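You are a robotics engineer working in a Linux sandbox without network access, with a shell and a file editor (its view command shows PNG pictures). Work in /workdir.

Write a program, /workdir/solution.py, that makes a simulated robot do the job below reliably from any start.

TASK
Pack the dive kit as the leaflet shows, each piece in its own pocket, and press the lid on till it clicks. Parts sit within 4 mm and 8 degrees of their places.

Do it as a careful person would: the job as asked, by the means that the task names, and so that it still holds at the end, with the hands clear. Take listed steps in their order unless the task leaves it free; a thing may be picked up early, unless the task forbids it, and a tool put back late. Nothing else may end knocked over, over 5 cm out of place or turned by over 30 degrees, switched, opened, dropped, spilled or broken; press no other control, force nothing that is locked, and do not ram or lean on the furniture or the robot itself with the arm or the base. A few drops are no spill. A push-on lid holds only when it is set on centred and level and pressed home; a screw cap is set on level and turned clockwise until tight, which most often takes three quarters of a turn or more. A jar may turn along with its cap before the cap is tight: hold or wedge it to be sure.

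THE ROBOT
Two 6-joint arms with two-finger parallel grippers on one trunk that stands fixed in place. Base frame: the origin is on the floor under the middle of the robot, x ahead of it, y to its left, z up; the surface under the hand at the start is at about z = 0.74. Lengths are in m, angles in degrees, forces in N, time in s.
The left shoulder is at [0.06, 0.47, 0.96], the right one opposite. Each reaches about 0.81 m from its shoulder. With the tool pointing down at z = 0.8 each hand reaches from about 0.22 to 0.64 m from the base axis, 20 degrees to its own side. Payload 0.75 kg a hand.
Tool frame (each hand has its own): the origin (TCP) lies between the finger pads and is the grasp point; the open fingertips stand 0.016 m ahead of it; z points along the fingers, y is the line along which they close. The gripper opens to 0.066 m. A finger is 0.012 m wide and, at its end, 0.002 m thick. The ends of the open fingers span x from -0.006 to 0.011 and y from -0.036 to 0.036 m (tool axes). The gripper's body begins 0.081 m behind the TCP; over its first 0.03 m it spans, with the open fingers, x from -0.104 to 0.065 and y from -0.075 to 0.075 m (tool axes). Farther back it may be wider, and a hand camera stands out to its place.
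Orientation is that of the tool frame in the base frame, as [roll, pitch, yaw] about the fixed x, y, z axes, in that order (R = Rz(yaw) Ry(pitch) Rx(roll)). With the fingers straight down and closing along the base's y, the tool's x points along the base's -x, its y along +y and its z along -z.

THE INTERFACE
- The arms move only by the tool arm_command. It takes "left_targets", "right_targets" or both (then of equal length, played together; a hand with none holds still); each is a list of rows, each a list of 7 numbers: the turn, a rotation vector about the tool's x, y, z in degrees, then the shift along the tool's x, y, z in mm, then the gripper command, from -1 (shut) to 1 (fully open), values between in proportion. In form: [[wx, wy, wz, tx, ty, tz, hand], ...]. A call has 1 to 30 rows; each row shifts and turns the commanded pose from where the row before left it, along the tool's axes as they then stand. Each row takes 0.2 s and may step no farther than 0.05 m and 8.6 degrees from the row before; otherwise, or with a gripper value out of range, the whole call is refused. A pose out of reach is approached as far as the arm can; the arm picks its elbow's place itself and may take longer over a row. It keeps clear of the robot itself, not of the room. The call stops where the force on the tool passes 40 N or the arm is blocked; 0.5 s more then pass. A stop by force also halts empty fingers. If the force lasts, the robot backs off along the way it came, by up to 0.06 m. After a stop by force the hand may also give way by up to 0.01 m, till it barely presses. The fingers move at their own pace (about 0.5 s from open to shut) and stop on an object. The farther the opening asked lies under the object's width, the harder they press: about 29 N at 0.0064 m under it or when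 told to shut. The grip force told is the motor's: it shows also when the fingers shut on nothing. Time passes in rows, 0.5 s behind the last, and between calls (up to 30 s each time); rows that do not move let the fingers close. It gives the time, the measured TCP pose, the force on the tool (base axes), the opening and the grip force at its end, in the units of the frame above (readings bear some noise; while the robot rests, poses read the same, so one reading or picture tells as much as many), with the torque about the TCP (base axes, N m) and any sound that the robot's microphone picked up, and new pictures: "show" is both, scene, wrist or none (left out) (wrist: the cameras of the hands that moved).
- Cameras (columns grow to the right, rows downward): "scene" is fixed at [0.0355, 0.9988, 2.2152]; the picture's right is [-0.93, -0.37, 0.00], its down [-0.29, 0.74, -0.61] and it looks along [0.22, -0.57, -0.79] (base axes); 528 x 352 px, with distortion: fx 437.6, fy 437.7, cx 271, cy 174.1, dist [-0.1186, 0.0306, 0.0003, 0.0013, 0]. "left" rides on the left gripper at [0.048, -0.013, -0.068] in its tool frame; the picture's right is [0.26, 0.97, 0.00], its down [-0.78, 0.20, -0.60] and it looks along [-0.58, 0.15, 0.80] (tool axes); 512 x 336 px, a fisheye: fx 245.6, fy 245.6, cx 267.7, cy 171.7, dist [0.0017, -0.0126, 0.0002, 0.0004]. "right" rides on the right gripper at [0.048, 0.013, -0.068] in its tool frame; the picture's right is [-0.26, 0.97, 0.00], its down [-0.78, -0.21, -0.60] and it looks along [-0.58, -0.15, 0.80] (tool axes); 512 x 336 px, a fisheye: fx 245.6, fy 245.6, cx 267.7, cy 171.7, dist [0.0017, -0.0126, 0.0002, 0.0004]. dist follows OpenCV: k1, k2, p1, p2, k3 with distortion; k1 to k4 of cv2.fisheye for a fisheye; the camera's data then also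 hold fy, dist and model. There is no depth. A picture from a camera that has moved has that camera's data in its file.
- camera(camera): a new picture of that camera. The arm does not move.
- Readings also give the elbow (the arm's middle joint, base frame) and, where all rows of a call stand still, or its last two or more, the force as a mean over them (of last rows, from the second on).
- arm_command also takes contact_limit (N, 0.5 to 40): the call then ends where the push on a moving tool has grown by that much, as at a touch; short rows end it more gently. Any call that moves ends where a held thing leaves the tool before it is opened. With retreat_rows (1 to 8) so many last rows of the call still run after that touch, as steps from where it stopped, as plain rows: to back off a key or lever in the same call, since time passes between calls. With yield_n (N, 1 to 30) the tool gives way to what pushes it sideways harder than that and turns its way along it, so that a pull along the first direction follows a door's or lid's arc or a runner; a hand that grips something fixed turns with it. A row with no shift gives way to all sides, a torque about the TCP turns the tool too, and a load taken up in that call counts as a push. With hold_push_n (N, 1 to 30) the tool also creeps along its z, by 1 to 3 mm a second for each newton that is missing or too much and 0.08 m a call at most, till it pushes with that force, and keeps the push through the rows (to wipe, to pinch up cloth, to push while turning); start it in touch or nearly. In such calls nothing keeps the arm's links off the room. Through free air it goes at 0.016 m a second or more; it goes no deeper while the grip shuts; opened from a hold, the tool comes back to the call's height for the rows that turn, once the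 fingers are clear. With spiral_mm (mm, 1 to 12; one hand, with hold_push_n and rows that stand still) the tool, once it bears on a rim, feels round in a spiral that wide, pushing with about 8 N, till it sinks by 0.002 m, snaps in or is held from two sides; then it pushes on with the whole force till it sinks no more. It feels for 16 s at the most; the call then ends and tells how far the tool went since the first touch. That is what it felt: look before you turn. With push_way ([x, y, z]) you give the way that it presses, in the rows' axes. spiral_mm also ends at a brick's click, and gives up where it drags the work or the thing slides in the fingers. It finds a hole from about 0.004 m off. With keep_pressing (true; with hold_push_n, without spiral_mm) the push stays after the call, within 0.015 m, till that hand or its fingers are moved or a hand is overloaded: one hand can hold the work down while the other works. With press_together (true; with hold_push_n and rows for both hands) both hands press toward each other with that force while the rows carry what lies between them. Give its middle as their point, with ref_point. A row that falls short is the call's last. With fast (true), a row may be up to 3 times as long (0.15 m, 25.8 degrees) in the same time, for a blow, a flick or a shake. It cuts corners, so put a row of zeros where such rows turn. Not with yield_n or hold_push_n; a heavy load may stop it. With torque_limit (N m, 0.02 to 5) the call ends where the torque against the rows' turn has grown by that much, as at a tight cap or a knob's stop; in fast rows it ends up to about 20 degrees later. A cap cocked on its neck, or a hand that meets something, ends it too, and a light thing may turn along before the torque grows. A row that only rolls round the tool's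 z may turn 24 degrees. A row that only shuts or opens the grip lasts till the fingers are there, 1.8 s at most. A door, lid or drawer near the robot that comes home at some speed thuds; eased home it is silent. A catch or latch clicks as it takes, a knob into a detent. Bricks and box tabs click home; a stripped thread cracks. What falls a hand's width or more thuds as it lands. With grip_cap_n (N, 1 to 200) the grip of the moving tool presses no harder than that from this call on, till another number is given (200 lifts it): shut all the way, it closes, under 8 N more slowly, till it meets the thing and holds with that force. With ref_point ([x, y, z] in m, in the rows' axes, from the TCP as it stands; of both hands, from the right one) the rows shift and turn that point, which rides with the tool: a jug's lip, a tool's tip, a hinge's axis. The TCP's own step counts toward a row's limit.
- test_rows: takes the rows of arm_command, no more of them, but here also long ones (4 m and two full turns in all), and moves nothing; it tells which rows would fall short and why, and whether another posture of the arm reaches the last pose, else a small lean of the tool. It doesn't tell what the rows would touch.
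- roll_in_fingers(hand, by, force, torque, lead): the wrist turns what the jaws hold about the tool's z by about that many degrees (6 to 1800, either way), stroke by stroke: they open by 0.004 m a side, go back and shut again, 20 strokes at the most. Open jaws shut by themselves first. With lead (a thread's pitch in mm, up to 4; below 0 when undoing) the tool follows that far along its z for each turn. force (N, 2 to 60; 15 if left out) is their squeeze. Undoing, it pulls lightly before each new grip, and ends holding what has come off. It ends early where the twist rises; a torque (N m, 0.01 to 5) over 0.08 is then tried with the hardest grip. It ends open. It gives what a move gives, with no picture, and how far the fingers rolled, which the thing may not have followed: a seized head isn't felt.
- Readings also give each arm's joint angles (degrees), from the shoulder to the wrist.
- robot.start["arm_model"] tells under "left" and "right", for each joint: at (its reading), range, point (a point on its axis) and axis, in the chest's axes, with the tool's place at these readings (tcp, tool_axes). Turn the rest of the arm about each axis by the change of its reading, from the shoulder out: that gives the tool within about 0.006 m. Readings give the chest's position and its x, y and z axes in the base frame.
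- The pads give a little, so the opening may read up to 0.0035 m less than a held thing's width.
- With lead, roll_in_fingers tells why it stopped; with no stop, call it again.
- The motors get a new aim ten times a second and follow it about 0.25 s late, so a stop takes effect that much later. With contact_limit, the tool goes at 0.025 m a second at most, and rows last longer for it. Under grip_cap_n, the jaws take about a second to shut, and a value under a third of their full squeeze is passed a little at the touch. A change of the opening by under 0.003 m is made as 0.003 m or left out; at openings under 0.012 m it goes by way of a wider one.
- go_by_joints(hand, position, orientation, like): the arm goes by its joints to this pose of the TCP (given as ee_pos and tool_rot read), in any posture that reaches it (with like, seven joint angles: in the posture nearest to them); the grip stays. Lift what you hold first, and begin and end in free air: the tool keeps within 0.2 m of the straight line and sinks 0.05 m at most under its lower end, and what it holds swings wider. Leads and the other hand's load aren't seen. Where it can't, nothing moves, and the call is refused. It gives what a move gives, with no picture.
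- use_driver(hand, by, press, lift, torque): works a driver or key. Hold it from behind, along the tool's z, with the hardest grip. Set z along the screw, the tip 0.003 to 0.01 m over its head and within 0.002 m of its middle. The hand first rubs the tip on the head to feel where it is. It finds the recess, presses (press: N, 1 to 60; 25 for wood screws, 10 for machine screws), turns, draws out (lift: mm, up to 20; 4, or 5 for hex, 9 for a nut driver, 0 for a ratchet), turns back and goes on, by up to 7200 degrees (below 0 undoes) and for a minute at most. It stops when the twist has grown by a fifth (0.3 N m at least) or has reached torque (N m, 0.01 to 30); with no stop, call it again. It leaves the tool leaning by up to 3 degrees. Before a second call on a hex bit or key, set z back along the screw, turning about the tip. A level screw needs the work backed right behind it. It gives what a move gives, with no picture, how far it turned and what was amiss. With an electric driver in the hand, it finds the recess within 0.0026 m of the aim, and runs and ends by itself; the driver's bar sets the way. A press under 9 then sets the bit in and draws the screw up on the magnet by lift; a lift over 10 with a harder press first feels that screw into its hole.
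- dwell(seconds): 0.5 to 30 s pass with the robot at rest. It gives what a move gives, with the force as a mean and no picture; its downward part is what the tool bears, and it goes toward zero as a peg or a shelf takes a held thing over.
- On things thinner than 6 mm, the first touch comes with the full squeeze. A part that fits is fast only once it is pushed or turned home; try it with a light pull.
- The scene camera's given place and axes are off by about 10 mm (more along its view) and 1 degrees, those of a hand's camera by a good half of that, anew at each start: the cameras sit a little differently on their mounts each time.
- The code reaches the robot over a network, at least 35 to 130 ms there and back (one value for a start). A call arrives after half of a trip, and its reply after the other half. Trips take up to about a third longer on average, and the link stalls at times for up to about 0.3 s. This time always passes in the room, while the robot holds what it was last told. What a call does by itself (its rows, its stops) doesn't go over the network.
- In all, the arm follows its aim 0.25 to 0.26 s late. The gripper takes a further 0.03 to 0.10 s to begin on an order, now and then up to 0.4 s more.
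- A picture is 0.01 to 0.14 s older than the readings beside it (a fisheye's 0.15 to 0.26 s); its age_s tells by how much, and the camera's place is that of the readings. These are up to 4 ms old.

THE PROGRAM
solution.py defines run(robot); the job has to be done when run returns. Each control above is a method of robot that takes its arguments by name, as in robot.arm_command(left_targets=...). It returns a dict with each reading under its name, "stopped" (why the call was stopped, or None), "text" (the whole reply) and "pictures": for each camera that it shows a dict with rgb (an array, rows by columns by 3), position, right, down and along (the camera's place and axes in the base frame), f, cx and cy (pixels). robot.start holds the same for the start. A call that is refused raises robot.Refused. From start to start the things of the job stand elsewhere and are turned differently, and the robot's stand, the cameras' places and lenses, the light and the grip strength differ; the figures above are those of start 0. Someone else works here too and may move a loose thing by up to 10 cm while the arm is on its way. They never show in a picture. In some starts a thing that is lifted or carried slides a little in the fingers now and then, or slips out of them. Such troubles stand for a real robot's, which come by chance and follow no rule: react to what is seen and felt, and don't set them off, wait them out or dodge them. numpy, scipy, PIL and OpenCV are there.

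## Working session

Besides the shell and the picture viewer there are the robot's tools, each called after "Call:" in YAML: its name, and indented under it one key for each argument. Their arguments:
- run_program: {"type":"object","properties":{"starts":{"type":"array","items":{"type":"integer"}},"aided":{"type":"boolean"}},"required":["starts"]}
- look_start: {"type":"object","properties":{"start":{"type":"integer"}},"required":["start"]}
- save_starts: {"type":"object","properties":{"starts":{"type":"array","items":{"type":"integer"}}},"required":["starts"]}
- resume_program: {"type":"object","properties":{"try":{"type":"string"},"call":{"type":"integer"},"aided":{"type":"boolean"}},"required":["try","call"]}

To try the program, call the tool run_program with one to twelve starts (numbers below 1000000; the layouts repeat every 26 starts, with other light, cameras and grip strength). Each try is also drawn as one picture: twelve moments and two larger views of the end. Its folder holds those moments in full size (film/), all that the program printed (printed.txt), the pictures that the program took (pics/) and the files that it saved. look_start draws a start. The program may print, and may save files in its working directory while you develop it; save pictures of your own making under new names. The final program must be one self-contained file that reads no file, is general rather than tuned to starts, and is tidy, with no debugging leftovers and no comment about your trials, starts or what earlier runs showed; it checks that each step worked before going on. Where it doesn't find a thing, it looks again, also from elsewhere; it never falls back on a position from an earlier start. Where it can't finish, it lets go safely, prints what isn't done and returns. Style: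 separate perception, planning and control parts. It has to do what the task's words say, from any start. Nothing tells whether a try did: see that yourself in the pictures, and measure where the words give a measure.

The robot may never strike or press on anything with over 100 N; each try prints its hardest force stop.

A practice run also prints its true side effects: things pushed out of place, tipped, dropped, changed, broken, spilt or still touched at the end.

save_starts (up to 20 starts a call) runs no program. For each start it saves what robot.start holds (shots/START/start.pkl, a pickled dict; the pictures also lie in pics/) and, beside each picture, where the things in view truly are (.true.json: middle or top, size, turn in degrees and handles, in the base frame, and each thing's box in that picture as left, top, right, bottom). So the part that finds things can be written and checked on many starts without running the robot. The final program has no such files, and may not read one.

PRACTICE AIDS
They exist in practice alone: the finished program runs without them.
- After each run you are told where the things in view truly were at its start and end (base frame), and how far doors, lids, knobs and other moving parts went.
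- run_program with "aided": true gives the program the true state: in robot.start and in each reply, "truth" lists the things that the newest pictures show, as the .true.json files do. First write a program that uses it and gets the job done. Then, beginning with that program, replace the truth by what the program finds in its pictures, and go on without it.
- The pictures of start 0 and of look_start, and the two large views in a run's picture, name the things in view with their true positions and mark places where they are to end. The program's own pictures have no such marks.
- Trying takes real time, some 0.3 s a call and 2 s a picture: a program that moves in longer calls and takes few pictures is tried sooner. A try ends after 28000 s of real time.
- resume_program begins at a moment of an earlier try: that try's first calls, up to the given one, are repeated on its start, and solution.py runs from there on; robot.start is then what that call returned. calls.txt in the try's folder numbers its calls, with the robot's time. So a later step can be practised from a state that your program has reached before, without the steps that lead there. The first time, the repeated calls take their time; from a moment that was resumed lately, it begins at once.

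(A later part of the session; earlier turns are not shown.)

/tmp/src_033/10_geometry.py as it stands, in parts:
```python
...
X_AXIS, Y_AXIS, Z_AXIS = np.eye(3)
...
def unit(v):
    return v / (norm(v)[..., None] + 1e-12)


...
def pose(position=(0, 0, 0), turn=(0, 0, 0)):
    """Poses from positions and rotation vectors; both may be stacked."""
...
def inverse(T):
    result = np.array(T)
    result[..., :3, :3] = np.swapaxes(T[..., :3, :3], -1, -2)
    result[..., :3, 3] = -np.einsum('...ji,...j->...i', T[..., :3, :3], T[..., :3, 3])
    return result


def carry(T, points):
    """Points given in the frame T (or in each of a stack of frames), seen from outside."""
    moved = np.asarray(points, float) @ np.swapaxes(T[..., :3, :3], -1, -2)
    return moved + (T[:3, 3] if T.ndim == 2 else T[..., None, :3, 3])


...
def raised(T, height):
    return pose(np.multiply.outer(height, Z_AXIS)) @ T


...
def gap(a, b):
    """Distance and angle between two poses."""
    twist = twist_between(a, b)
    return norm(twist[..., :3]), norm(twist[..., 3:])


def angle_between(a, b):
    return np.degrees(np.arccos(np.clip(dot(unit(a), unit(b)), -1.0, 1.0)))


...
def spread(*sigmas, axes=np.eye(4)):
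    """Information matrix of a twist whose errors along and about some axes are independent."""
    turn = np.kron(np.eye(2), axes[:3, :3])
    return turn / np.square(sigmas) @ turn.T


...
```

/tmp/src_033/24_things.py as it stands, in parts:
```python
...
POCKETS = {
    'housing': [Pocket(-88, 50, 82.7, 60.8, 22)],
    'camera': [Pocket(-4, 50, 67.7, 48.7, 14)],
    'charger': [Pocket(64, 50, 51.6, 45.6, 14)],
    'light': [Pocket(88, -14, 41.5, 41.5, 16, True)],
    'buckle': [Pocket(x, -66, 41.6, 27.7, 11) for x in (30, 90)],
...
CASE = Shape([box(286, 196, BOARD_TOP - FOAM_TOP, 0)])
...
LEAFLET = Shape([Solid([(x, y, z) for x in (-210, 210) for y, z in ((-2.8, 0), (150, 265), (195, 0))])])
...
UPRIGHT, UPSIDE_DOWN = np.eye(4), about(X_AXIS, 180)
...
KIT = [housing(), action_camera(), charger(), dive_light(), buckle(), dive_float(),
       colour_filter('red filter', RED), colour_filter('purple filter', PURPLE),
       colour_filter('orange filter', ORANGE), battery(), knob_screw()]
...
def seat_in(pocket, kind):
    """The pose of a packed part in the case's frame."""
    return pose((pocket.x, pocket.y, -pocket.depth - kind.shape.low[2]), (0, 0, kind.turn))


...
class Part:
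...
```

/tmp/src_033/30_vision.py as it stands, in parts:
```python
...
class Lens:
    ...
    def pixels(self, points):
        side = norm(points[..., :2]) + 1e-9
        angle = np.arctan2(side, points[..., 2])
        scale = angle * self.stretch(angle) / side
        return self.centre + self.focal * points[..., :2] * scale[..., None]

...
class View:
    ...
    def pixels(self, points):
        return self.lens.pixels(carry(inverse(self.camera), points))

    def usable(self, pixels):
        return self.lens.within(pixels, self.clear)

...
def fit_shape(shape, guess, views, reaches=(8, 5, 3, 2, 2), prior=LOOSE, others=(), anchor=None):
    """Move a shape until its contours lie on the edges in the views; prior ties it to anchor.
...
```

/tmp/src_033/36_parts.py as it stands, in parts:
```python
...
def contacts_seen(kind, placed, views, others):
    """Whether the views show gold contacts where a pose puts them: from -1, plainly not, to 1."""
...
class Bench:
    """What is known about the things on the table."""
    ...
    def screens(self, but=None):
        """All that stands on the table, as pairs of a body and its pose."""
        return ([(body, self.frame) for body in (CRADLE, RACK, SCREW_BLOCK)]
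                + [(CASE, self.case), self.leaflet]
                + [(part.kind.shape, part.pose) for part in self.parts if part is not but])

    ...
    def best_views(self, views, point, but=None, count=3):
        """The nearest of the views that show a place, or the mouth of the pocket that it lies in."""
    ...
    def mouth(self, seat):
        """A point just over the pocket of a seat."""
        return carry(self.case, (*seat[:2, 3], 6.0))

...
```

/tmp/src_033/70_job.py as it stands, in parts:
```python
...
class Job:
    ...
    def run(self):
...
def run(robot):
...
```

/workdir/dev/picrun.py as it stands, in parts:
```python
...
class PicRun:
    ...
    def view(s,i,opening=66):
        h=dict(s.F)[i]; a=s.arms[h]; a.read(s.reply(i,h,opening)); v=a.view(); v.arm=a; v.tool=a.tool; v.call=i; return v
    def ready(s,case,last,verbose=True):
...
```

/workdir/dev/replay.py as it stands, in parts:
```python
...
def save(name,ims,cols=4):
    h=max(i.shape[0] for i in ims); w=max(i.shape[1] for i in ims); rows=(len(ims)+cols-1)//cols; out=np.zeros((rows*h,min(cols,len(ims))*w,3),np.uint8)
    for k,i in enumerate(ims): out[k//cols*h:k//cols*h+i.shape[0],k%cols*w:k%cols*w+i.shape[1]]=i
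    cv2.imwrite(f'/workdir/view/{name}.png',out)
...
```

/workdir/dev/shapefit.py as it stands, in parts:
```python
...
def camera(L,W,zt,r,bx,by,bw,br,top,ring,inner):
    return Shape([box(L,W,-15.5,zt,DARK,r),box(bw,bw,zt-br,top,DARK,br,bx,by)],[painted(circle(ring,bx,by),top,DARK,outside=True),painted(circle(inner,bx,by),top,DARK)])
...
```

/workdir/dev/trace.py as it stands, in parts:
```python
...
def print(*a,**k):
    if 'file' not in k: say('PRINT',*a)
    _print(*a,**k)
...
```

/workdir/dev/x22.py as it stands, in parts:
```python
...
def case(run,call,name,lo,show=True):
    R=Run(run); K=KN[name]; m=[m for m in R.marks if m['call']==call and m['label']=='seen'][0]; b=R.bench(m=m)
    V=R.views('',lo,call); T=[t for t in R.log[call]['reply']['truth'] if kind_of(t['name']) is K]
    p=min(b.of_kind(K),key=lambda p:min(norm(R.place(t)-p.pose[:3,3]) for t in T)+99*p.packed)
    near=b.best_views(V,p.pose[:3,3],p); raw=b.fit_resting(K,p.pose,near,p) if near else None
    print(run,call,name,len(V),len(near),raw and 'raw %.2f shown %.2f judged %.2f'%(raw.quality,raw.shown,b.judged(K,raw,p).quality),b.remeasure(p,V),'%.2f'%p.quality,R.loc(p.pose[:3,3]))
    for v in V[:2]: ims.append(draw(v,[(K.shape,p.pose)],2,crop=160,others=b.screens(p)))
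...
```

Call:
run_program:
  starts: [168,117,118,119,120,121,122,123,124,125,126,128]

```text
start 168: the program ran to its end; ended at 1503 s after 742 calls; force stops 1, the hardest at 40 N; side effects: none; picture: runs/033_start168/film.png
truly, at the start (base frame, m): silver housing middle [0.652, -0.239, 0.768], turned 104.0 degrees; kit camera middle [0.749, -0.33, 0.755], turned 145.0 degrees; twin charger middle [0.591, -0.442, 0.762], turned 76.0 degrees; yellow float middle [0.351, 0.002, 0.762], turned -128.0 degrees; green dive light middle [0.405, -0.295, 0.763], turned 45.0 degrees; blue buckle middle [0.367, -0.391, 0.761], turned -103.0 degrees; blue buckle middle [0.341, -0.263, 0.761], turned 168.0 degrees; red filter middle [0.5, -0.26, 0.774], turned 0.0 degrees; purple filter middle [0.5, -0.29, 0.774], turned 0.0 degrees; orange filter middle [0.5, -0.23, 0.774], turned 0.0 degrees; white battery middle [0.398, -0.525, 0.757], turned 165.0 degrees; white battery middle [0.5, -0.365, 0.769], turned 0.0 degrees; white battery middle [0.5, -0.395, 0.769], turned 0.0 degrees; black knob screw middle [0.664, -0.5, 0.76], turned -72.0 degrees; black knob screw middle [0.379, -0.564, 0.762], turned 69.0 degrees; clear case lid middle [0.475, 0.251, 0.779], turned -177.0 degrees
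truly, at the end (base frame, m): silver housing middle [0.56, 0.067, 0.786], turned -90.0 degrees; kit camera middle [0.56, -0.017, 0.789], turned -90.0 degrees; twin charger middle [0.56, -0.085, 0.788], turned 90.0 degrees; yellow float middle [0.444, 0.047, 0.787], turned -90.0 degrees; green dive light middle [0.498, -0.108, 0.787], turned 170.0 degrees; blue buckle middle [0.446, -0.111, 0.79], turned 90.0 degrees; blue buckle middle [0.445, -0.051, 0.79], turned 90.0 degrees; red filter middle [0.497, 0.094, 0.782], turned -180.0 degrees; purple filter middle [0.496, 0.065, 0.782], turned 0.0 degrees; orange filter middle [0.496, 0.037, 0.782], turned 0.0 degrees; white battery middle [0.496, -0.056, 0.786], turned 0.0 degrees; white battery middle [0.498, 0.001, 0.786], turned -180.0 degrees; white battery middle [0.498, -0.027, 0.786], turned 180.0 degrees; black knob screw middle [0.579, -0.139, 0.783], turned 169.0 degrees; black knob screw middle [0.541, -0.139, 0.783], turned -170.0 degrees; clear case lid middle [0.511, -0.021, 0.812], turned -90.0 degrees
Setback: stopped in row 7 (right hand): the held thing left the tool; the commanded pose is now the measured one
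Setback: stopped in row 4 (left hand): the force on the tool passed its limit at 40 N (the readings are from after the stop); the commanded pose is now the measured one
The kit is packed and the lid has clicked home.

start 117: the program ran to its end; ended at 1275 s after 633 calls; force stops 0; side effects: none; picture: runs/033_start117/film.png
truly, at the start (base frame, m): silver housing middle [0.575, -0.257, 0.768], turned -82.0 degrees; kit camera middle [0.635, -0.443, 0.76], turned -36.0 degrees; twin charger middle [0.481, -0.526, 0.759], turned 100.0 degrees; yellow float middle [0.319, -0.207, 0.762], turned -8.0 degrees; green dive light middle [0.327, -0.571, 0.755], turned -113.0 degrees; blue buckle middle [0.288, -0.358, 0.761], turned -105.0 degrees; blue buckle middle [0.719, -0.338, 0.753], turned -145.0 degrees; red filter middle [0.45, -0.26, 0.774], turned 0.0 degrees; purple filter middle [0.45, -0.29, 0.774], turned 0.0 degrees; orange filter middle [0.45, -0.23, 0.774], turned 0.0 degrees; white battery middle [0.567, -0.542, 0.756], turned -72.0 degrees; white battery middle [0.398, -0.359, 0.765], turned -31.0 degrees; white battery middle [0.43, -0.44, 0.765], turned 100.0 degrees; black knob screw middle [0.339, -0.439, 0.761], turned 2.0 degrees; black knob screw middle [0.316, -0.268, 0.761], turned -61.0 degrees; clear case lid middle [0.45, 0.258, 0.779], turned 0.0 degrees
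truly, at the end (base frame, m): silver housing middle [0.509, 0.067, 0.786], turned -91.0 degrees; kit camera middle [0.51, -0.016, 0.789], turned -90.0 degrees; twin charger middle [0.51, -0.085, 0.788], turned -90.0 degrees; yellow float middle [0.393, 0.047, 0.787], turned -89.0 degrees; green dive light middle [0.445, -0.108, 0.787], turned 14.0 degrees; blue buckle middle [0.394, -0.05, 0.79], turned 90.0 degrees; blue buckle middle [0.393, -0.11, 0.79], turned -90.0 degrees; red filter middle [0.445, 0.094, 0.782], turned -180.0 degrees; purple filter middle [0.445, 0.066, 0.782], turned 0.0 degrees; orange filter middle [0.445, 0.038, 0.782], turned 0.0 degrees; white battery middle [0.446, -0.026, 0.786], turned 179.0 degrees; white battery middle [0.446, 0.001, 0.786], turned 0.0 degrees; white battery middle [0.446, -0.054, 0.786], turned 0.0 degrees; black knob screw middle [0.489, -0.139, 0.783], turned 165.0 degrees; black knob screw middle [0.527, -0.138, 0.783], turned -130.0 degrees; clear case lid middle [0.46, -0.02, 0.812], turned 90.0 degrees
The kit is packed and the lid has clicked home.

start 118: the program ran to its end; ended at 1368 s after 673 calls; force stops 0; side effects: none; picture: runs/033_start118/film.png
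truly, at the start (base frame, m): silver housing middle [0.711, -0.376, 0.76], turned 180.0 degrees; kit camera middle [0.602, -0.35, 0.763], turned -31.0 degrees; twin charger middle [0.353, -0.409, 0.762], turned -132.0 degrees; yellow float middle [0.359, -0.252, 0.762], turned 166.0 degrees; green dive light middle [0.643, -0.154, 0.763], turned -88.0 degrees; blue buckle middle [0.315, -0.172, 0.757], turned 90.0 degrees; blue buckle middle [0.542, -0.512, 0.753], turned 165.0 degrees; red filter middle [0.5, -0.21, 0.774], turned 0.0 degrees; purple filter middle [0.5, -0.24, 0.774], turned 0.0 degrees; orange filter middle [0.5, -0.18, 0.774], turned 0.0 degrees; white battery middle [0.631, -0.253, 0.765], turned 117.0 degrees; white battery middle [0.5, -0.315, 0.769], turned 0.0 degrees; white battery middle [0.5, -0.345, 0.769], turned 0.0 degrees; black knob screw middle [0.361, -0.065, 0.761], turned -178.0 degrees; black knob screw middle [0.588, -0.448, 0.77], turned -95.0 degrees; clear case lid middle [0.468, 0.341, 0.779], turned 1.0 degrees
truly, at the end (base frame, m): silver housing middle [0.56, 0.119, 0.786], turned -91.0 degrees; kit camera middle [0.559, 0.034, 0.789], turned -90.0 degrees; twin charger middle [0.56, -0.035, 0.788], turned 90.0 degrees; yellow float middle [0.445, 0.098, 0.787], turned 90.0 degrees; green dive light middle [0.496, -0.058, 0.787], turned -142.0 degrees; blue buckle middle [0.444, 0.0, 0.79], turned -91.0 degrees; blue buckle middle [0.443, -0.06, 0.79], turned 90.0 degrees; red filter middle [0.496, 0.145, 0.782], turned -180.0 degrees; purple filter middle [0.497, 0.116, 0.782], turned -180.0 degrees; orange filter middle [0.496, 0.089, 0.782], turned 1.0 degrees; white battery middle [0.496, 0.052, 0.786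], turned -180.0 degrees; white battery middle [0.495, 0.023, 0.786], turned 180.0 degrees; white battery middle [0.496, -0.004, 0.786], turned 180.0 degrees; black knob screw middle [0.577, -0.089, 0.784], turned -177.0 degrees; black knob screw middle [0.541, -0.088, 0.784], turned 101.0 degrees; clear case lid middle [0.51, 0.03, 0.812], turned 90.0 degrees
The kit is packed and the lid has clicked home.

start 119: the program ran to its end; ended at 1940 s after 946 calls; force stops 0; side effects: none; picture: runs/033_start119/film.png
truly, at the start (base frame, m): silver housing middle [0.66, -0.176, 0.768], turned -22.0 degrees; kit camera middle [0.632, -0.523, 0.755], turned -57.0 degrees; twin charger middle [0.645, -0.394, 0.762], turned -170.0 degrees; yellow float middle [0.433, -0.183, 0.762], turned 177.0 degrees; green dive light middle [0.747, -0.423, 0.755], turned -24.0 degrees; blue buckle middle [0.378, -0.072, 0.761], turned 59.0 degrees; blue buckle middle [0.407, -0.38, 0.761], turned 22.0 degrees; red filter middle [0.55, -0.21, 0.774], turned 0.0 degrees; purple filter middle [0.55, -0.24, 0.774], turned 0.0 degrees; orange filter middle [0.55, -0.18, 0.774], turned 0.0 degrees; white battery middle [0.55, -0.495, 0.757], turned -106.0 degrees; white battery middle [0.55, -0.315, 0.769], turned 0.0 degrees; white battery middle [0.55, -0.345, 0.769], turned 0.0 degrees; black knob screw middle [0.398, -0.134, 0.761], turned -35.0 degrees; black knob screw middle [0.704, -0.314, 0.761], turned -42.0 degrees; clear case lid middle [0.526, 0.35, 0.779], turned 89.0 degrees
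truly, at the end (base frame, m): silver housing middle [0.611, 0.118, 0.786], turned -90.0 degrees; kit camera middle [0.61, 0.034, 0.789], turned -90.0 degrees; twin charger middle [0.61, -0.034, 0.788], turned -90.0 degrees; yellow float middle [0.494, 0.099, 0.787], turned -90.0 degrees; green dive light middle [0.546, -0.058, 0.787], turned -22.0 degrees; blue buckle middle [0.493, 0.001, 0.79], turned 90.0 degrees; blue buckle middle [0.494, -0.059, 0.79], turned -90.0 degrees; red filter middle [0.547, 0.145, 0.782], turned 0.0 degrees; purple filter middle [0.547, 0.117, 0.782], turned -180.0 degrees; orange filter middle [0.547, 0.088, 0.782], turned 180.0 degrees; white battery middle [0.546, -0.005, 0.786], turned 0.0 degrees; white battery middle [0.546, 0.053, 0.786], turned 180.0 degrees; white battery middle [0.547, 0.024, 0.786], turned -180.0 degrees; black knob screw middle [0.627, -0.089, 0.783], turned 146.0 degrees; black knob screw middle [0.589, -0.089, 0.783], turned 150.0 degrees; clear case lid middle [0.56, 0.03, 0.812], turned 90.0 degrees
The kit is packed and the lid has clicked home.

start 120: the program ran to its end; ended at 1688 s after 790 calls; force stops 0; side effects: none; picture: runs/033_start120/film.png
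truly, at the start (base frame, m): silver housing middle [0.686, -0.189, 0.768], turned -154.0 degrees; kit camera middle [0.715, -0.307, 0.762], turned 70.0 degrees; twin charger middle [0.729, -0.413, 0.758], turned -116.0 degrees; yellow float middle [0.376, -0.204, 0.762], turned 88.0 degrees; green dive light middle [0.364, -0.464, 0.76], turned -173.0 degrees; blue buckle middle [0.417, -0.372, 0.761], turned 132.0 degrees; blue buckle middle [0.417, -0.069, 0.761], turned -99.0 degrees; red filter middle [0.55, -0.21, 0.774], turned 0.0 degrees; purple filter middle [0.55, -0.24, 0.774], turned 0.0 degrees; orange filter middle [0.55, -0.18, 0.774], turned 0.0 degrees; white battery middle [0.597, -0.456, 0.765], turned -2.0 degrees; white battery middle [0.55, -0.315, 0.769], turned 0.0 degrees; white battery middle [0.55, -0.345, 0.769], turned 0.0 degrees; black knob screw middle [0.424, -0.2, 0.761], turned -68.0 degrees; black knob screw middle [0.485, -0.604, 0.762], turned 6.0 degrees; clear case lid middle [0.631, 0.338, 0.778], turned 179.0 degrees
truly, at the end (base frame, m): silver housing middle [0.609, 0.118, 0.786], turned -91.0 degrees; kit camera middle [0.61, 0.034, 0.789], turned -90.0 degrees; twin charger middle [0.61, -0.034, 0.788], turned -90.0 degrees; yellow float middle [0.494, 0.098, 0.787], turned 90.0 degrees; green dive light middle [0.545, -0.059, 0.787], turned 49.0 degrees; blue buckle middle [0.494, -0.059, 0.79], turned 90.0 degrees; blue buckle middle [0.493, 0.0, 0.79], turned -90.0 degrees; red filter middle [0.547, 0.144, 0.782], turned 180.0 degrees; purple filter middle [0.546, 0.117, 0.782], turned 180.0 degrees; orange filter middle [0.546, 0.089, 0.782], turned -180.0 degrees; white battery middle [0.546, -0.004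, 0.786], turned 180.0 degrees; white battery middle [0.545, 0.051, 0.786], turned 179.0 degrees; white battery middle [0.545, 0.024, 0.786], turned 0.0 degrees; black knob screw middle [0.627, -0.088, 0.783], turned 135.0 degrees; black knob screw middle [0.589, -0.089, 0.783], turned -80.0 degrees; clear case lid middle [0.56, 0.03, 0.812], turned 90.0 degrees
The kit is packed and the lid has clicked home.

start 121: the program ran to its end; ended at 1178 s after 568 calls; force stops 0; side effects: none; picture: runs/033_start121/film.png
truly, at the start (base frame, m): silver housing middle [0.58, -0.224, 0.768], turned -166.0 degrees; kit camera middle [0.588, -0.369, 0.763], turned 37.0 degrees; twin charger middle [0.576, -0.471, 0.762], turned -21.0 degrees; yellow float middle [0.362, -0.277, 0.762], turned 71.0 degrees; green dive light middle [0.475, -0.591, 0.755], turned -36.0 degrees; blue buckle middle [0.588, -0.552, 0.753], turned -132.0 degrees; blue buckle middle [0.32, -0.398, 0.761], turned -129.0 degrees; red filter middle [0.45, -0.26, 0.774], turned 0.0 degrees; purple filter middle [0.45, -0.29, 0.774], turned 0.0 degrees; orange filter middle [0.45, -0.23, 0.774], turned 0.0 degrees; white battery middle [0.275, -0.518, 0.757], turned -18.0 degrees; white battery middle [0.45, -0.365, 0.769], turned 0.0 degrees; white battery middle [0.482, -0.45, 0.753], turned 1.0 degrees; black knob screw middle [0.49, -0.51, 0.761], turned 105.0 degrees; black knob screw middle [0.276, -0.308, 0.761], turned 17.0 degrees; clear case lid middle [0.415, 0.296, 0.779], turned -7.0 degrees
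truly, at the end (base frame, m): silver housing middle [0.51, 0.067, 0.786], turned -90.0 degrees; kit camera middle [0.511, -0.016, 0.789], turned -90.0 degrees; twin charger middle [0.511, -0.083, 0.788], turned 90.0 degrees; yellow float middle [0.395, 0.048, 0.787], turned 90.0 degrees; green dive light middle [0.447, -0.107, 0.787], turned 103.0 degrees; blue buckle middle [0.394, -0.11, 0.79], turned 90.0 degrees; blue buckle middle [0.395, -0.05, 0.79], turned 90.0 degrees; red filter middle [0.447, 0.095, 0.782], turned -180.0 degrees; purple filter middle [0.446, 0.067, 0.782], turned -180.0 degrees; orange filter middle [0.447, 0.038, 0.782], turned 0.0 degrees; white battery middle [0.446, -0.055, 0.786], turned -180.0 degrees; white battery middle [0.445, 0.001, 0.786], turned 180.0 degrees; white battery middle [0.447, -0.025, 0.786], turned 180.0 degrees; black knob screw middle [0.49, -0.139, 0.784], turned -174.0 degrees; black knob screw middle [0.528, -0.139, 0.784], turned -165.0 degrees; clear case lid middle [0.46, -0.02, 0.812], turned 90.0 degrees
The kit is packed and the lid has clicked home.

start 122: the program ran to its end; ended at 1435 s after 664 calls; force stops 0; side effects: none; picture: runs/033_start122/film.png
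truly, at the start (base frame, m): silver housing middle [0.638, -0.198, 0.768], turned 168.0 degrees; kit camera middle [0.517, -0.43, 0.763], turned 161.0 degrees; twin charger middle [0.769, -0.296, 0.754], turned -153.0 degrees; yellow float middle [0.357, -0.247, 0.762], turned -134.0 degrees; green dive light middle [0.645, -0.428, 0.763], turned 157.0 degrees; blue buckle middle [0.355, -0.097, 0.761], turned -157.0 degrees; blue buckle middle [0.347, -0.422, 0.761], turned -3.0 degrees; red filter middle [0.5, -0.21, 0.774], turned 0.0 degrees; purple filter middle [0.5, -0.24, 0.774], turned 0.0 degrees; orange filter middle [0.5, -0.18, 0.774], turned 0.0 degrees; white battery middle [0.312, -0.029, 0.757], turned -90.0 degrees; white battery middle [0.5, -0.315, 0.769], turned 0.0 degrees; white battery middle [0.5, -0.345, 0.769], turned 0.0 degrees; black knob screw middle [0.431, -0.332, 0.761], turned 3.0 degrees; black knob screw middle [0.426, -0.478, 0.762], turned -117.0 degrees; clear case lid middle [0.459, 0.354, 0.779], turned -103.0 degrees
truly, at the end (base frame, m): silver housing middle [0.559, 0.119, 0.786], turned -90.0 degrees; kit camera middle [0.56, 0.033, 0.789], turned -89.0 degrees; twin charger middle [0.559, -0.035, 0.788], turned -90.0 degrees; yellow float middle [0.444, 0.098, 0.787], turned 90.0 degrees; green dive light middle [0.495, -0.059, 0.787], turned 135.0 degrees; blue buckle middle [0.445, 0.0, 0.79], turned 91.0 degrees; blue buckle middle [0.444, -0.06, 0.79], turned -90.0 degrees; red filter middle [0.497, 0.145, 0.782], turned 0.0 degrees; purple filter middle [0.497, 0.116, 0.782], turned 0.0 degrees; orange filter middle [0.496, 0.089, 0.782], turned 0.0 degrees; white battery middle [0.497, 0.051, 0.786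], turned 0.0 degrees; white battery middle [0.496, 0.023, 0.786], turned 180.0 degrees; white battery middle [0.496, -0.004, 0.786], turned -180.0 degrees; black knob screw middle [0.578, -0.088, 0.783], turned 180.0 degrees; black knob screw middle [0.539, -0.088, 0.784], turned -92.0 degrees; clear case lid middle [0.51, 0.03, 0.812], turned 90.0 degrees
Setback: stopped in row 6 (right hand): the held thing left the tool; the commanded pose is now the measured one
The kit is packed and the lid has clicked home.

start 123: the program ran to its end; ended at 1620 s after 747 calls; force stops 0; side effects: none; picture: runs/033_start123/film.png
truly, at the start (base frame, m): silver housing middle [0.679, -0.221, 0.768], turned 49.0 degrees; kit camera middle [0.413, -0.106, 0.763], turned 170.0 degrees; twin charger middle [0.726, -0.432, 0.759], turned -13.0 degrees; yellow float middle [0.396, 0.113, 0.762], turned 133.0 degrees; green dive light middle [0.604, -0.505, 0.755], turned -66.0 degrees; blue buckle middle [0.424, -0.184, 0.761], turned 143.0 degrees; blue buckle middle [0.656, -0.403, 0.761], turned -14.0 degrees; red filter middle [0.55, -0.21, 0.774], turned 0.0 degrees; purple filter middle [0.55, -0.24, 0.774], turned 0.0 degrees; orange filter middle [0.55, -0.18, 0.774], turned 0.0 degrees; white battery middle [0.686, -0.329, 0.765], turned -89.0 degrees; white battery middle [0.55, -0.315, 0.769], turned 0.0 degrees; white battery middle [0.592, -0.314, 0.765], turned -96.0 degrees; black knob screw middle [0.545, -0.554, 0.762], turned 16.0 degrees; black knob screw middle [0.64, -0.327, 0.761], turned -115.0 degrees; clear case lid middle [0.516, 0.32, 0.779], turned 3.0 degrees
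truly, at the end (base frame, m): silver housing middle [0.61, 0.117, 0.786], turned -90.0 degrees; kit camera middle [0.61, 0.033, 0.789], turned -89.0 degrees; twin charger middle [0.61, -0.034, 0.788], turned 90.0 degrees; yellow float middle [0.493, 0.099, 0.787], turned -90.0 degrees; green dive light middle [0.545, -0.059, 0.787], turned -17.0 degrees; blue buckle middle [0.494, 0.001, 0.79], turned -91.0 degrees; blue buckle middle [0.494, -0.059, 0.79], turned 90.0 degrees; red filter middle [0.546, 0.145, 0.782], turned -180.0 degrees; purple filter middle [0.546, 0.117, 0.782], turned 180.0 degrees; orange filter middle [0.547, 0.089, 0.782], turned 180.0 degrees; white battery middle [0.545, -0.005, 0.786], turned 0.0 degrees; white battery middle [0.545, 0.053, 0.786], turned 180.0 degrees; white battery middle [0.545, 0.024, 0.786], turned -180.0 degrees; black knob screw middle [0.59, -0.089, 0.783], turned -53.0 degrees; black knob screw middle [0.627, -0.089, 0.783], turned 149.0 degrees; clear case lid middle [0.56, 0.03, 0.812], turned -90.0 degrees
The kit is packed and the lid has clicked home.

start 124: the program ran to its end; ended at 1615 s after 788 calls; force stops 0; side effects: none; picture: runs/033_start124/film.png
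truly, at the start (base frame, m): silver housing middle [0.602, -0.223, 0.768], turned -180.0 degrees; kit camera middle [0.451, -0.526, 0.755], turned 175.0 degrees; twin charger middle [0.669, -0.418, 0.76], turned -135.0 degrees; yellow float middle [0.341, -0.148, 0.762], turned 75.0 degrees; green dive light middle [0.614, -0.309, 0.763], turned 88.0 degrees; blue buckle middle [0.585, -0.482, 0.756], turned -145.0 degrees; blue buckle middle [0.368, -0.51, 0.753], turned -59.0 degrees; red filter middle [0.5, -0.21, 0.774], turned 0.0 degrees; purple filter middle [0.5, -0.24, 0.774], turned 0.0 degrees; orange filter middle [0.5, -0.18, 0.774], turned 0.0 degrees; white battery middle [0.431, -0.215, 0.765], turned 116.0 degrees; white battery middle [0.511, -0.379, 0.765], turned -165.0 degrees; white battery middle [0.5, -0.345, 0.769], turned 0.0 degrees; black knob screw middle [0.354, -0.351, 0.761], turned 101.0 degrees; black knob screw middle [0.733, -0.195, 0.762], turned 152.0 degrees; clear case lid middle [0.509, 0.354, 0.779], turned 83.0 degrees
truly, at the end (base frame, m): silver housing middle [0.561, 0.119, 0.786], turned -89.0 degrees; kit camera middle [0.56, 0.034, 0.789], turned -90.0 degrees; twin charger middle [0.561, -0.034, 0.788], turned -90.0 degrees; yellow float middle [0.443, 0.098, 0.787], turned 90.0 degrees; green dive light middle [0.496, -0.058, 0.787], turned -170.0 degrees; blue buckle middle [0.444, -0.001, 0.79], turned -90.0 degrees; blue buckle middle [0.445, -0.06, 0.79], turned 90.0 degrees; red filter middle [0.497, 0.144, 0.782], turned 0.0 degrees; purple filter middle [0.496, 0.117, 0.782], turned -180.0 degrees; orange filter middle [0.496, 0.09, 0.782], turned -180.0 degrees; white battery middle [0.497, 0.051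, 0.786], turned -180.0 degrees; white battery middle [0.496, -0.005, 0.786], turned 0.0 degrees; white battery middle [0.496, 0.024, 0.786], turned 179.0 degrees; black knob screw middle [0.54, -0.088, 0.783], turned 58.0 degrees; black knob screw middle [0.578, -0.088, 0.783], turned -89.0 degrees; clear case lid middle [0.51, 0.03, 0.812], turned -90.0 degrees
The kit is packed and the lid has clicked home.

start 125: the program ran to its end; ended at 1380 s after 673 calls; force stops 0; side effects: none; picture: runs/033_start125/film.png
truly, at the start (base frame, m): silver housing middle [0.635, -0.221, 0.768], turned 37.0 degrees; kit camera middle [0.689, -0.37, 0.76], turned -126.0 degrees; twin charger middle [0.42, -0.307, 0.762], turned -68.0 degrees; yellow float middle [0.411, -0.517, 0.754], turned 179.0 degrees; green dive light middle [0.751, -0.498, 0.755], turned -179.0 degrees; blue buckle middle [0.319, -0.109, 0.759], turned 152.0 degrees; blue buckle middle [0.499, -0.528, 0.753], turned -80.0 degrees; red filter middle [0.5, -0.21, 0.774], turned 0.0 degrees; purple filter middle [0.5, -0.24, 0.774], turned 0.0 degrees; orange filter middle [0.5, -0.18, 0.774], turned 0.0 degrees; white battery middle [0.366, -0.235, 0.765], turned 160.0 degrees; white battery middle [0.5, -0.315, 0.769], turned 0.0 degrees; white battery middle [0.5, -0.345, 0.769], turned 0.0 degrees; black knob screw middle [0.36, -0.414, 0.761], turned 109.0 degrees; black knob screw middle [0.434, -0.184, 0.761], turned 45.0 degrees; clear case lid middle [0.473, 0.346, 0.779], turned 6.0 degrees
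truly, at the end (base frame, m): silver housing middle [0.56, 0.118, 0.786], turned -90.0 degrees; kit camera middle [0.561, 0.035, 0.789], turned -90.0 degrees; twin charger middle [0.56, -0.034, 0.788], turned 90.0 degrees; yellow float middle [0.444, 0.099, 0.787], turned 90.0 degrees; green dive light middle [0.497, -0.057, 0.787], turned -60.0 degrees; blue buckle middle [0.446, 0.001, 0.79], turned 90.0 degrees; blue buckle middle [0.444, -0.06, 0.79], turned 90.0 degrees; red filter middle [0.498, 0.145, 0.782], turned 0.0 degrees; purple filter middle [0.496, 0.117, 0.782], turned 0.0 degrees; orange filter middle [0.496, 0.089, 0.782], turned 0.0 degrees; white battery middle [0.497, 0.053, 0.786], turned 0.0 degrees; white battery middle [0.496, 0.024, 0.786], turned 180.0 degrees; white battery middle [0.497, -0.003, 0.786], turned -180.0 degrees; black knob screw middle [0.54, -0.088, 0.783], turned -179.0 degrees; black knob screw middle [0.578, -0.088, 0.783], turned 165.0 degrees; clear case lid middle [0.511, 0.03, 0.812], turned 90.0 degrees
The kit is packed and the lid has clicked home.

start 126: the program ran to its end; ended at 1891 s after 914 calls; force stops 0; side effects: none; picture: runs/033_start126/film.png
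truly, at the start (base frame, m): silver housing middle [0.638, -0.216, 0.768], turned -179.0 degrees; kit camera middle [0.743, -0.284, 0.755], turned -37.0 degrees; twin charger middle [0.453, -0.52, 0.754], turned -74.0 degrees; yellow float middle [0.347, -0.253, 0.762], turned 47.0 degrees; green dive light middle [0.595, -0.415, 0.763], turned -49.0 degrees; blue buckle middle [0.573, -0.508, 0.753], turned 45.0 degrees; blue buckle middle [0.329, -0.342, 0.761], turned 15.0 degrees; red filter middle [0.5, -0.21, 0.774], turned 0.0 degrees; purple filter middle [0.5, -0.24, 0.774], turned 0.0 degrees; orange filter middle [0.5, -0.18, 0.774], turned 0.0 degrees; white battery middle [0.682, -0.462, 0.745], turned -117.0 degrees; white battery middle [0.5, -0.315, 0.769], turned 0.0 degrees; white battery middle [0.5, -0.345, 0.769], turned 0.0 degrees; black knob screw middle [0.628, -0.354, 0.761], turned 114.0 degrees; black knob screw middle [0.396, -0.171, 0.761], turned 149.0 degrees; clear case lid middle [0.498, 0.345, 0.779], turned -99.0 degrees
truly, at the end (base frame, m): silver housing middle [0.56, 0.118, 0.786], turned -90.0 degrees; kit camera middle [0.561, 0.033, 0.789], turned -90.0 degrees; twin charger middle [0.559, -0.035, 0.788], turned 90.0 degrees; yellow float middle [0.443, 0.098, 0.787], turned -90.0 degrees; green dive light middle [0.496, -0.057, 0.787], turned -142.0 degrees; blue buckle middle [0.444, -0.06, 0.79], turned 90.0 degrees; blue buckle middle [0.444, 0.001, 0.79], turned -90.0 degrees; red filter middle [0.497, 0.145, 0.782], turned -180.0 degrees; purple filter middle [0.496, 0.117, 0.782], turned 0.0 degrees; orange filter middle [0.497, 0.089, 0.782], turned 180.0 degrees; white battery middle [0.496, -0.004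, 0.786], turned 0.0 degrees; white battery middle [0.495, 0.052, 0.786], turned 180.0 degrees; white battery middle [0.495, 0.023, 0.786], turned 179.0 degrees; black knob screw middle [0.54, -0.089, 0.784], turned 168.0 degrees; black knob screw middle [0.578, -0.089, 0.783], turned -139.0 degrees; clear case lid middle [0.51, 0.03, 0.812], turned -90.0 degrees
The kit is packed and the lid has clicked home.

start 128: the program ran to its end; ended at 1517 s after 749 calls; force stops 0; side effects: none; picture: runs/033_start128/film.png
truly, at the start (base frame, m): silver housing middle [0.573, -0.489, 0.765], turned -30.0 degrees; kit camera middle [0.41, -0.296, 0.763], turned -15.0 degrees; twin charger middle [0.599, -0.21, 0.762], turned -124.0 degrees; yellow float middle [0.35, 0.071, 0.762], turned 98.0 degrees; green dive light middle [0.722, -0.414, 0.755], turned 32.0 degrees; blue buckle middle [0.384, -0.526, 0.753], turned 136.0 degrees; blue buckle middle [0.493, -0.528, 0.753], turned -81.0 degrees; red filter middle [0.5, -0.21, 0.774], turned 0.0 degrees; purple filter middle [0.5, -0.24, 0.774], turned 0.0 degrees; orange filter middle [0.5, -0.18, 0.774], turned 0.0 degrees; white battery middle [0.35, -0.197, 0.765], turned -79.0 degrees; white battery middle [0.5, -0.315, 0.769], turned 0.0 degrees; white battery middle [0.5, -0.345, 0.769], turned 0.0 degrees; black knob screw middle [0.696, -0.326, 0.749], turned 13.0 degrees; black knob screw middle [0.395, -0.236, 0.761], turned -173.0 degrees; clear case lid middle [0.517, 0.35, 0.779], turned -100.0 degrees
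truly, at the end (base frame, m): silver housing middle [0.559, 0.118, 0.786], turned -90.0 degrees; kit camera middle [0.56, 0.034, 0.789], turned -89.0 degrees; twin charger middle [0.559, -0.034, 0.788], turned -90.0 degrees; yellow float middle [0.444, 0.097, 0.787], turned -90.0 degrees; green dive light middle [0.495, -0.058, 0.787], turned 158.0 degrees; blue buckle middle [0.444, -0.001, 0.79], turned 90.0 degrees; blue buckle middle [0.444, -0.059, 0.79], turned 90.0 degrees; red filter middle [0.495, 0.145, 0.782], turned 0.0 degrees; purple filter middle [0.496, 0.117, 0.782], turned 0.0 degrees; orange filter middle [0.496, 0.089, 0.782], turned 180.0 degrees; white battery middle [0.496, 0.053, 0.786], turned 0.0 degrees; white battery middle [0.495, 0.023, 0.786], turned 180.0 degrees; white battery middle [0.496, -0.003, 0.786], turned 180.0 degrees; black knob screw middle [0.539, -0.087, 0.783], turned -175.0 degrees; black knob screw middle [0.578, -0.088, 0.783], turned 180.0 degrees; clear case lid middle [0.509, 0.03, 0.812], turned -90.0 degrees
The kit is packed and the lid has clicked home.
```

```bash
cd /workdir; ls runs/033_start168/film; cat dev/pm.py; grep -n -i "stop\|force" runs/033_start168/calls.txt | head; tail -3 runs/033_start168/calls.txt
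```

```text
00_0s.png
01_39s.png
02_103s.png
03_154s.png
04_243s.png
05_348s.png
06_538s.png
07_741s.png
08_916s.png
09_1071s.png
10_1319s.png
11_1503s.png
"""pm.py run lo hi [step] : montage of a run's pictures"""
import sys,glob,cv2,numpy as np
run,lo,hi=sys.argv[1],int(sys.argv[2]),int(sys.argv[3]); step=int(sys.argv[4]) if len(sys.argv)>4 else 1
F=sorted((int(f.split('/')[-1].split('_')[0]),f) for f in glob.glob(f'/workdir/runs/{run}/pics/*.png'))
F=[(n,f) for n,f in F if lo<=n<=hi][::step][:30]; ims=[]
cols=5 if len(F)>12 else 3; w=1500//cols; h=w*336//512
for n,f in F:
    im=cv2.resize(cv2.imread(f),(w,h),interpolation=cv2.INTER_AREA); cv2.putText(im,f.split('/')[-1][:-4],(4,14),0,0.5,(0,255,255),1); ims.append(im)
while len(ims)%cols: ims.append(0*ims[0])
cv2.imwrite('/workdir/view/pm.png',np.vstack([np.hstack(ims[i:i+cols]) for i in range(0,len(ims),cols)]))
740 1496.3 s arm_command
741 1498.8 s arm_command
742 1503.2 s arm_command
```

View /workdir/runs/033_start168/film.png

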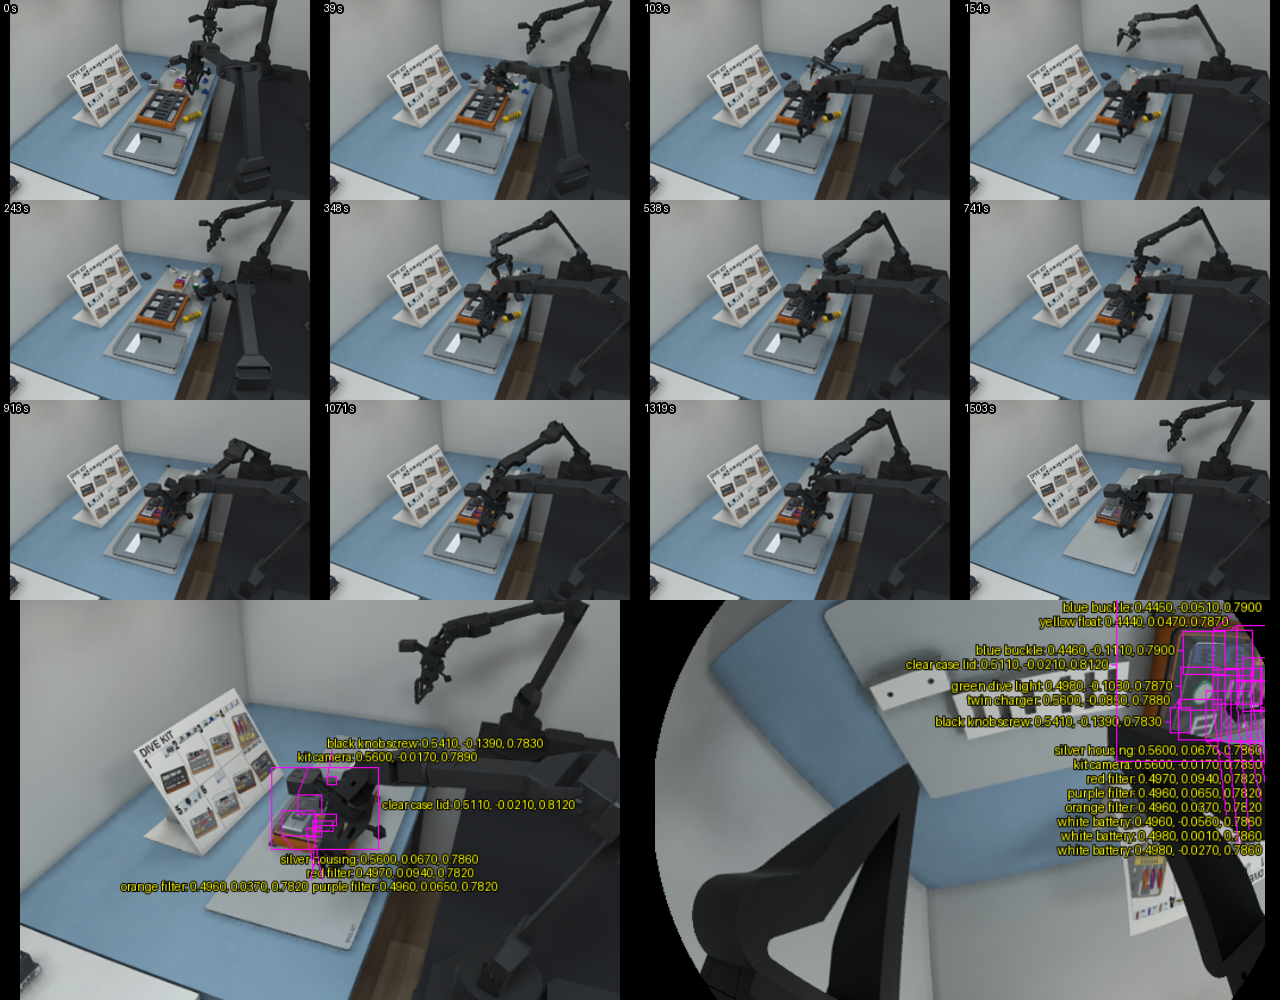

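```bash
cd /workdir/dev; cat > final_check.py <<'EOF'
"""final_check.py run... : fit all parts in the last pictures of the open case; save a top view"""
from picrun import *
def check(run):
    R=PicRun(run); sys.stdout=open(os.devnull,'w')
    hs=[h for i,h in R.F if i>0]; I=[i for i,h in R.F if i>0]; last=[i for i,h in R.F if h=='right' and i>12][9]
    R.ready(None,last); sys.stdout=sys.__stdout__; b=Bench(R.case); b.leaflet=(LEAFLET,raised(R.case,-5000))
    seats=[(k,seat_in(p,k)) for k in KIT for p in POCKETS[k.name]]; b.parts=[Part(k,b.case@s,True) for k,s in seats]
    others=[(p.kind.shape,p.pose) for p in b.parts]; V=[]
    for i in I[-26:-5]:
        v=R.view(i); f=fit_shape(CASE,b.case,[v],(6,4,3,2,2),spread(2,2,2,.5,.5,.5),others)
        if f.quality>0.55 and f.shown>0.08: v.camera=b.case@inverse(f.pose)@v.camera; v.q=f.quality; V.append(v)
    out=[]
    for p,(k,s) in zip(b.parts,seats):
        near=b.best_views(V[-10:],b.mouth(s),p,count=4)
        f=fit_shape(k.shape,p.pose,near,(6,4,3,2,2),spread(.5,.5,1,10,10,2) if k.lead else spread(2,2,2,5,5,5),b.screens(p))
        out.append((k.name,gap(p.pose,f.pose)[0],angle_between(f.pose[:3,2],Z_AXIS),f.quality,contacts_seen(k,f.pose@UPSIDE_DOWN,near,b.screens(p))))
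    rest=[o for o in out if o[0]!='screw']
    print(run[-8:],len(V),'views; screws tilt',['%.1f q%.2f'%o[2:4] for o in out if o[0]=='screw'],'others max off %.1f tilt %.1f'%(max(o[1] for o in rest),max(o[2] for o in rest)),'contacts up',['%.1f'%o[4] for o in out if o[0]=='battery'],flush=True)
    X,Y=np.meshgrid(np.arange(-145,145,.6),np.arange(100,-100,-.6)); P=carry(b.case,np.dstack([X,Y,0*X+12]).reshape(-1,3)); im=np.zeros(X.shape+(3,),np.uint8); done=np.zeros(X.shape,bool)
    for v in sorted(V[-10:],key=lambda v:-v.usable(v.pixels(P)).mean()-unit(v.camera[:3,3]-b.case[:3,3])[2]):
        px=v.pixels(P).reshape(X.shape+(2,)); ok=v.usable(px)&~done; im[ok]=cv2.remap(bgr(v),px.astype(np.float32),None,cv2.INTER_CUBIC)[ok]; done|=ok
    cv2.putText(im,run[-3:],(4,16),0,.6,(0,255,255),2); cv2.imwrite(f'/tmp/top_{run}.png',im)
for r in sys.argv[1:]:
    try: check(r)
    except Exception as e: sys.stdout=sys.__stdout__; print(r,'ERR',repr(e))
EOF
A=$(ls ../runs | grep ^033); (OMP_NUM_THREADS=1 python final_check.py $(echo "$A" | head -6) > /tmp/a.txt 2>&1 & OMP_NUM_THREADS=1 python final_check.py $(echo "$A" | tail -6) >/tmp/b.txt 2>&1; wait); cat /tmp/a.txt /tmp/b.txt; python -c "
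from replay import *
save('tops',[cv2.imread(f) for f in sorted(glob.glob('/tmp/top_033*'))],3)"
```

```text
start117 15 views; screws tilt ['1.8 q0.63', '3.7 q0.72'] others max off 1.1 tilt 2.8 contacts up ['-0.9', '-0.9', '-0.9']
start118 21 views; screws tilt ['2.8 q0.54', '5.2 q0.56'] others max off 1.4 tilt 2.4 contacts up ['-0.9', '-0.9', '-0.9']
start119 16 views; screws tilt ['8.1 q0.66', '2.6 q0.69'] others max off 1.2 tilt 3.7 contacts up ['-0.9', '-0.9', '-0.9']
start120 20 views; screws tilt ['1.3 q0.73', '3.3 q0.79'] others max off 1.1 tilt 1.3 contacts up ['-0.9', '-0.9', '-0.9']
start121 18 views; screws tilt ['5.7 q0.63', '5.2 q0.53'] others max off 2.5 tilt 5.2 contacts up ['-0.8', '-0.9', '-0.9']
start122 19 views; screws tilt ['1.5 q0.70', '5.7 q0.67'] others max off 1.6 tilt 4.1 contacts up ['-0.9', '-0.9', '-0.9']
start123 14 views; screws tilt ['2.4 q0.60', '3.5 q0.66'] others max off 1.6 tilt 2.2 contacts up ['-0.9', '-0.9', '-0.9']
start124 18 views; screws tilt ['2.9 q0.63', '2.6 q0.75'] others max off 1.6 tilt 3.3 contacts up ['-0.9', '-0.9', '-0.9']
start125 18 views; screws tilt ['2.0 q0.68', '3.0 q0.76'] others max off 2.3 tilt 3.5 contacts up ['-0.9', '-0.9', '-0.9']
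start126 19 views; screws tilt ['2.2 q0.74', '4.2 q0.72'] others max off 1.3 tilt 2.0 contacts up ['-0.9', '-0.9', '-0.9']
start128 20 views; screws tilt ['2.5 q0.72', '2.1 q0.67'] others max off 1.4 tilt 3.3 contacts up ['-0.9', '-0.9', '-0.9']
start168 13 views; screws tilt ['3.9 q0.64', '6.1 q0.64'] others max off 2.2 tilt 4.0 contacts up ['-0.8', '-0.9', '-0.9']
```

View /workdir/view/tops.png

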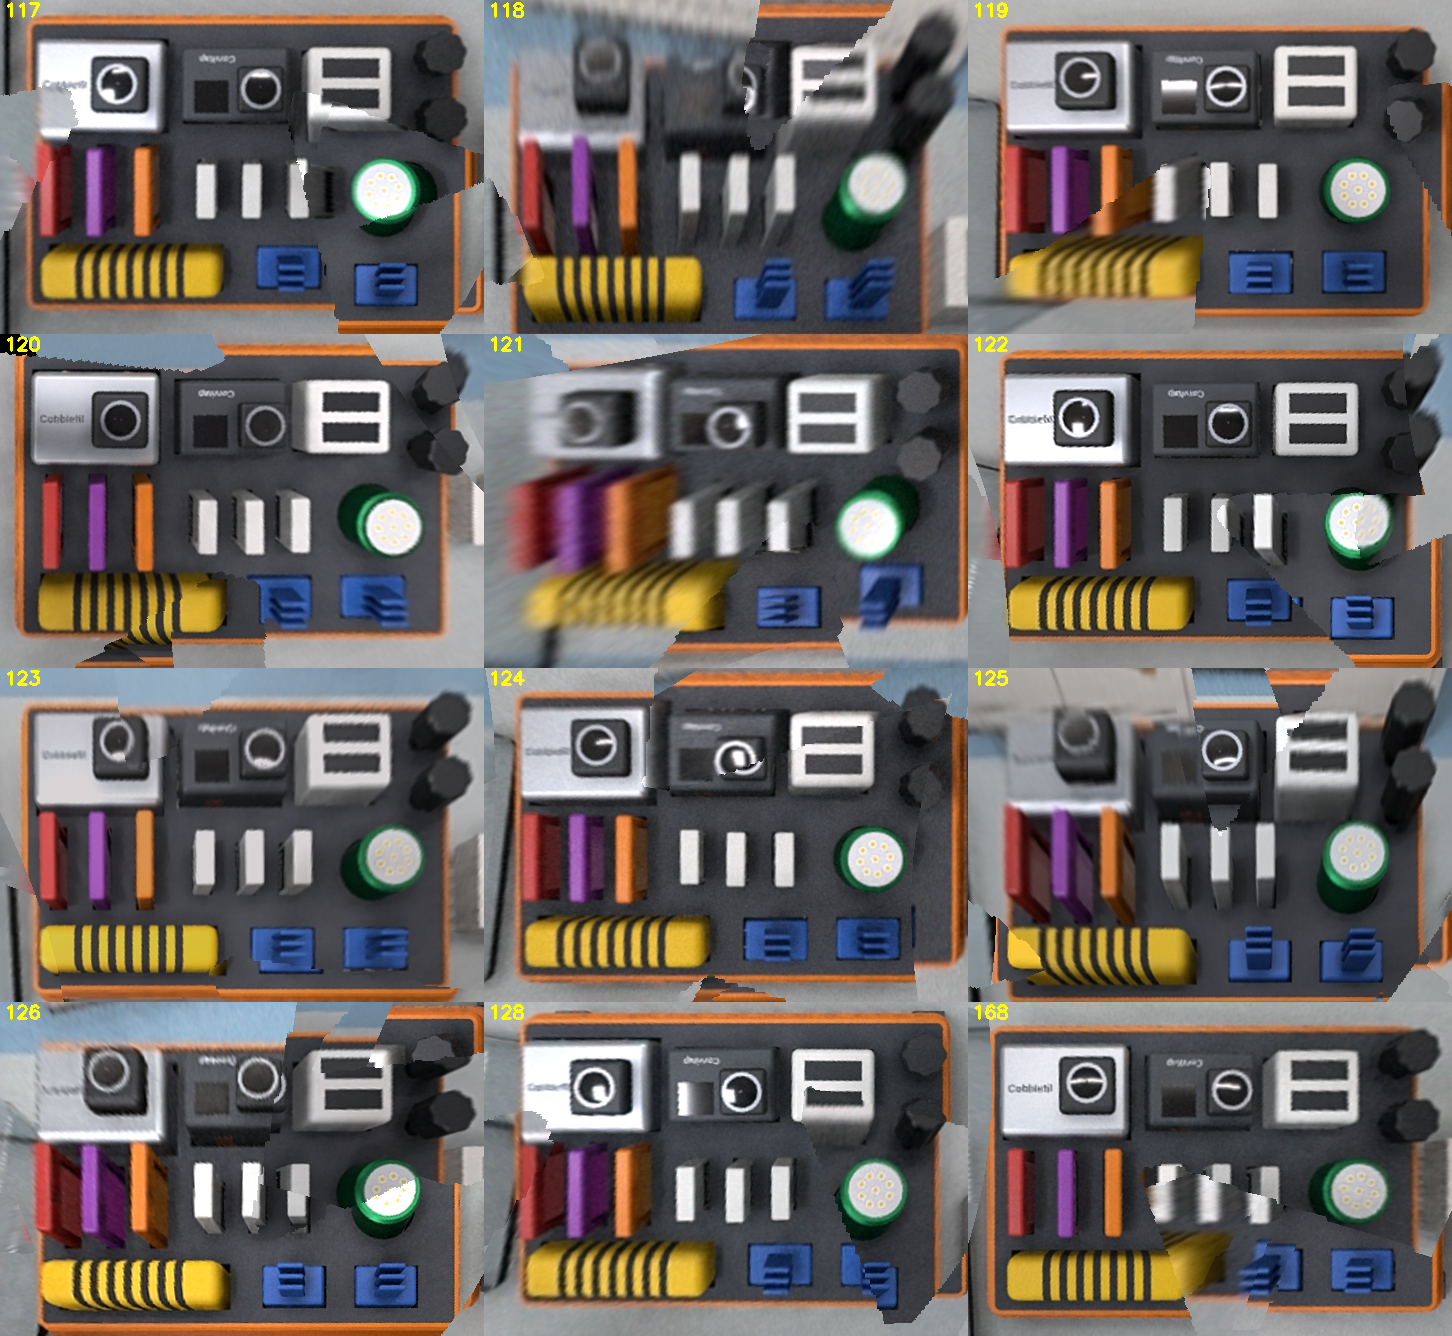

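```bash
cd /workdir; cp solution.py /tmp/solution_033.py; cat > solution.py <<'EOF'
def run(robot):
    T={}
    for c in ('scene','left','right'):
        for t in robot.camera(camera=c).get('truth',[]): T[(t['name'],tuple(t['centre']))]=t
    print('tilts',[(t['name'].split()[-1],t['tilt']) for t in T.values() if 'tilt' in t])
EOF
```

```text
(no output)
```

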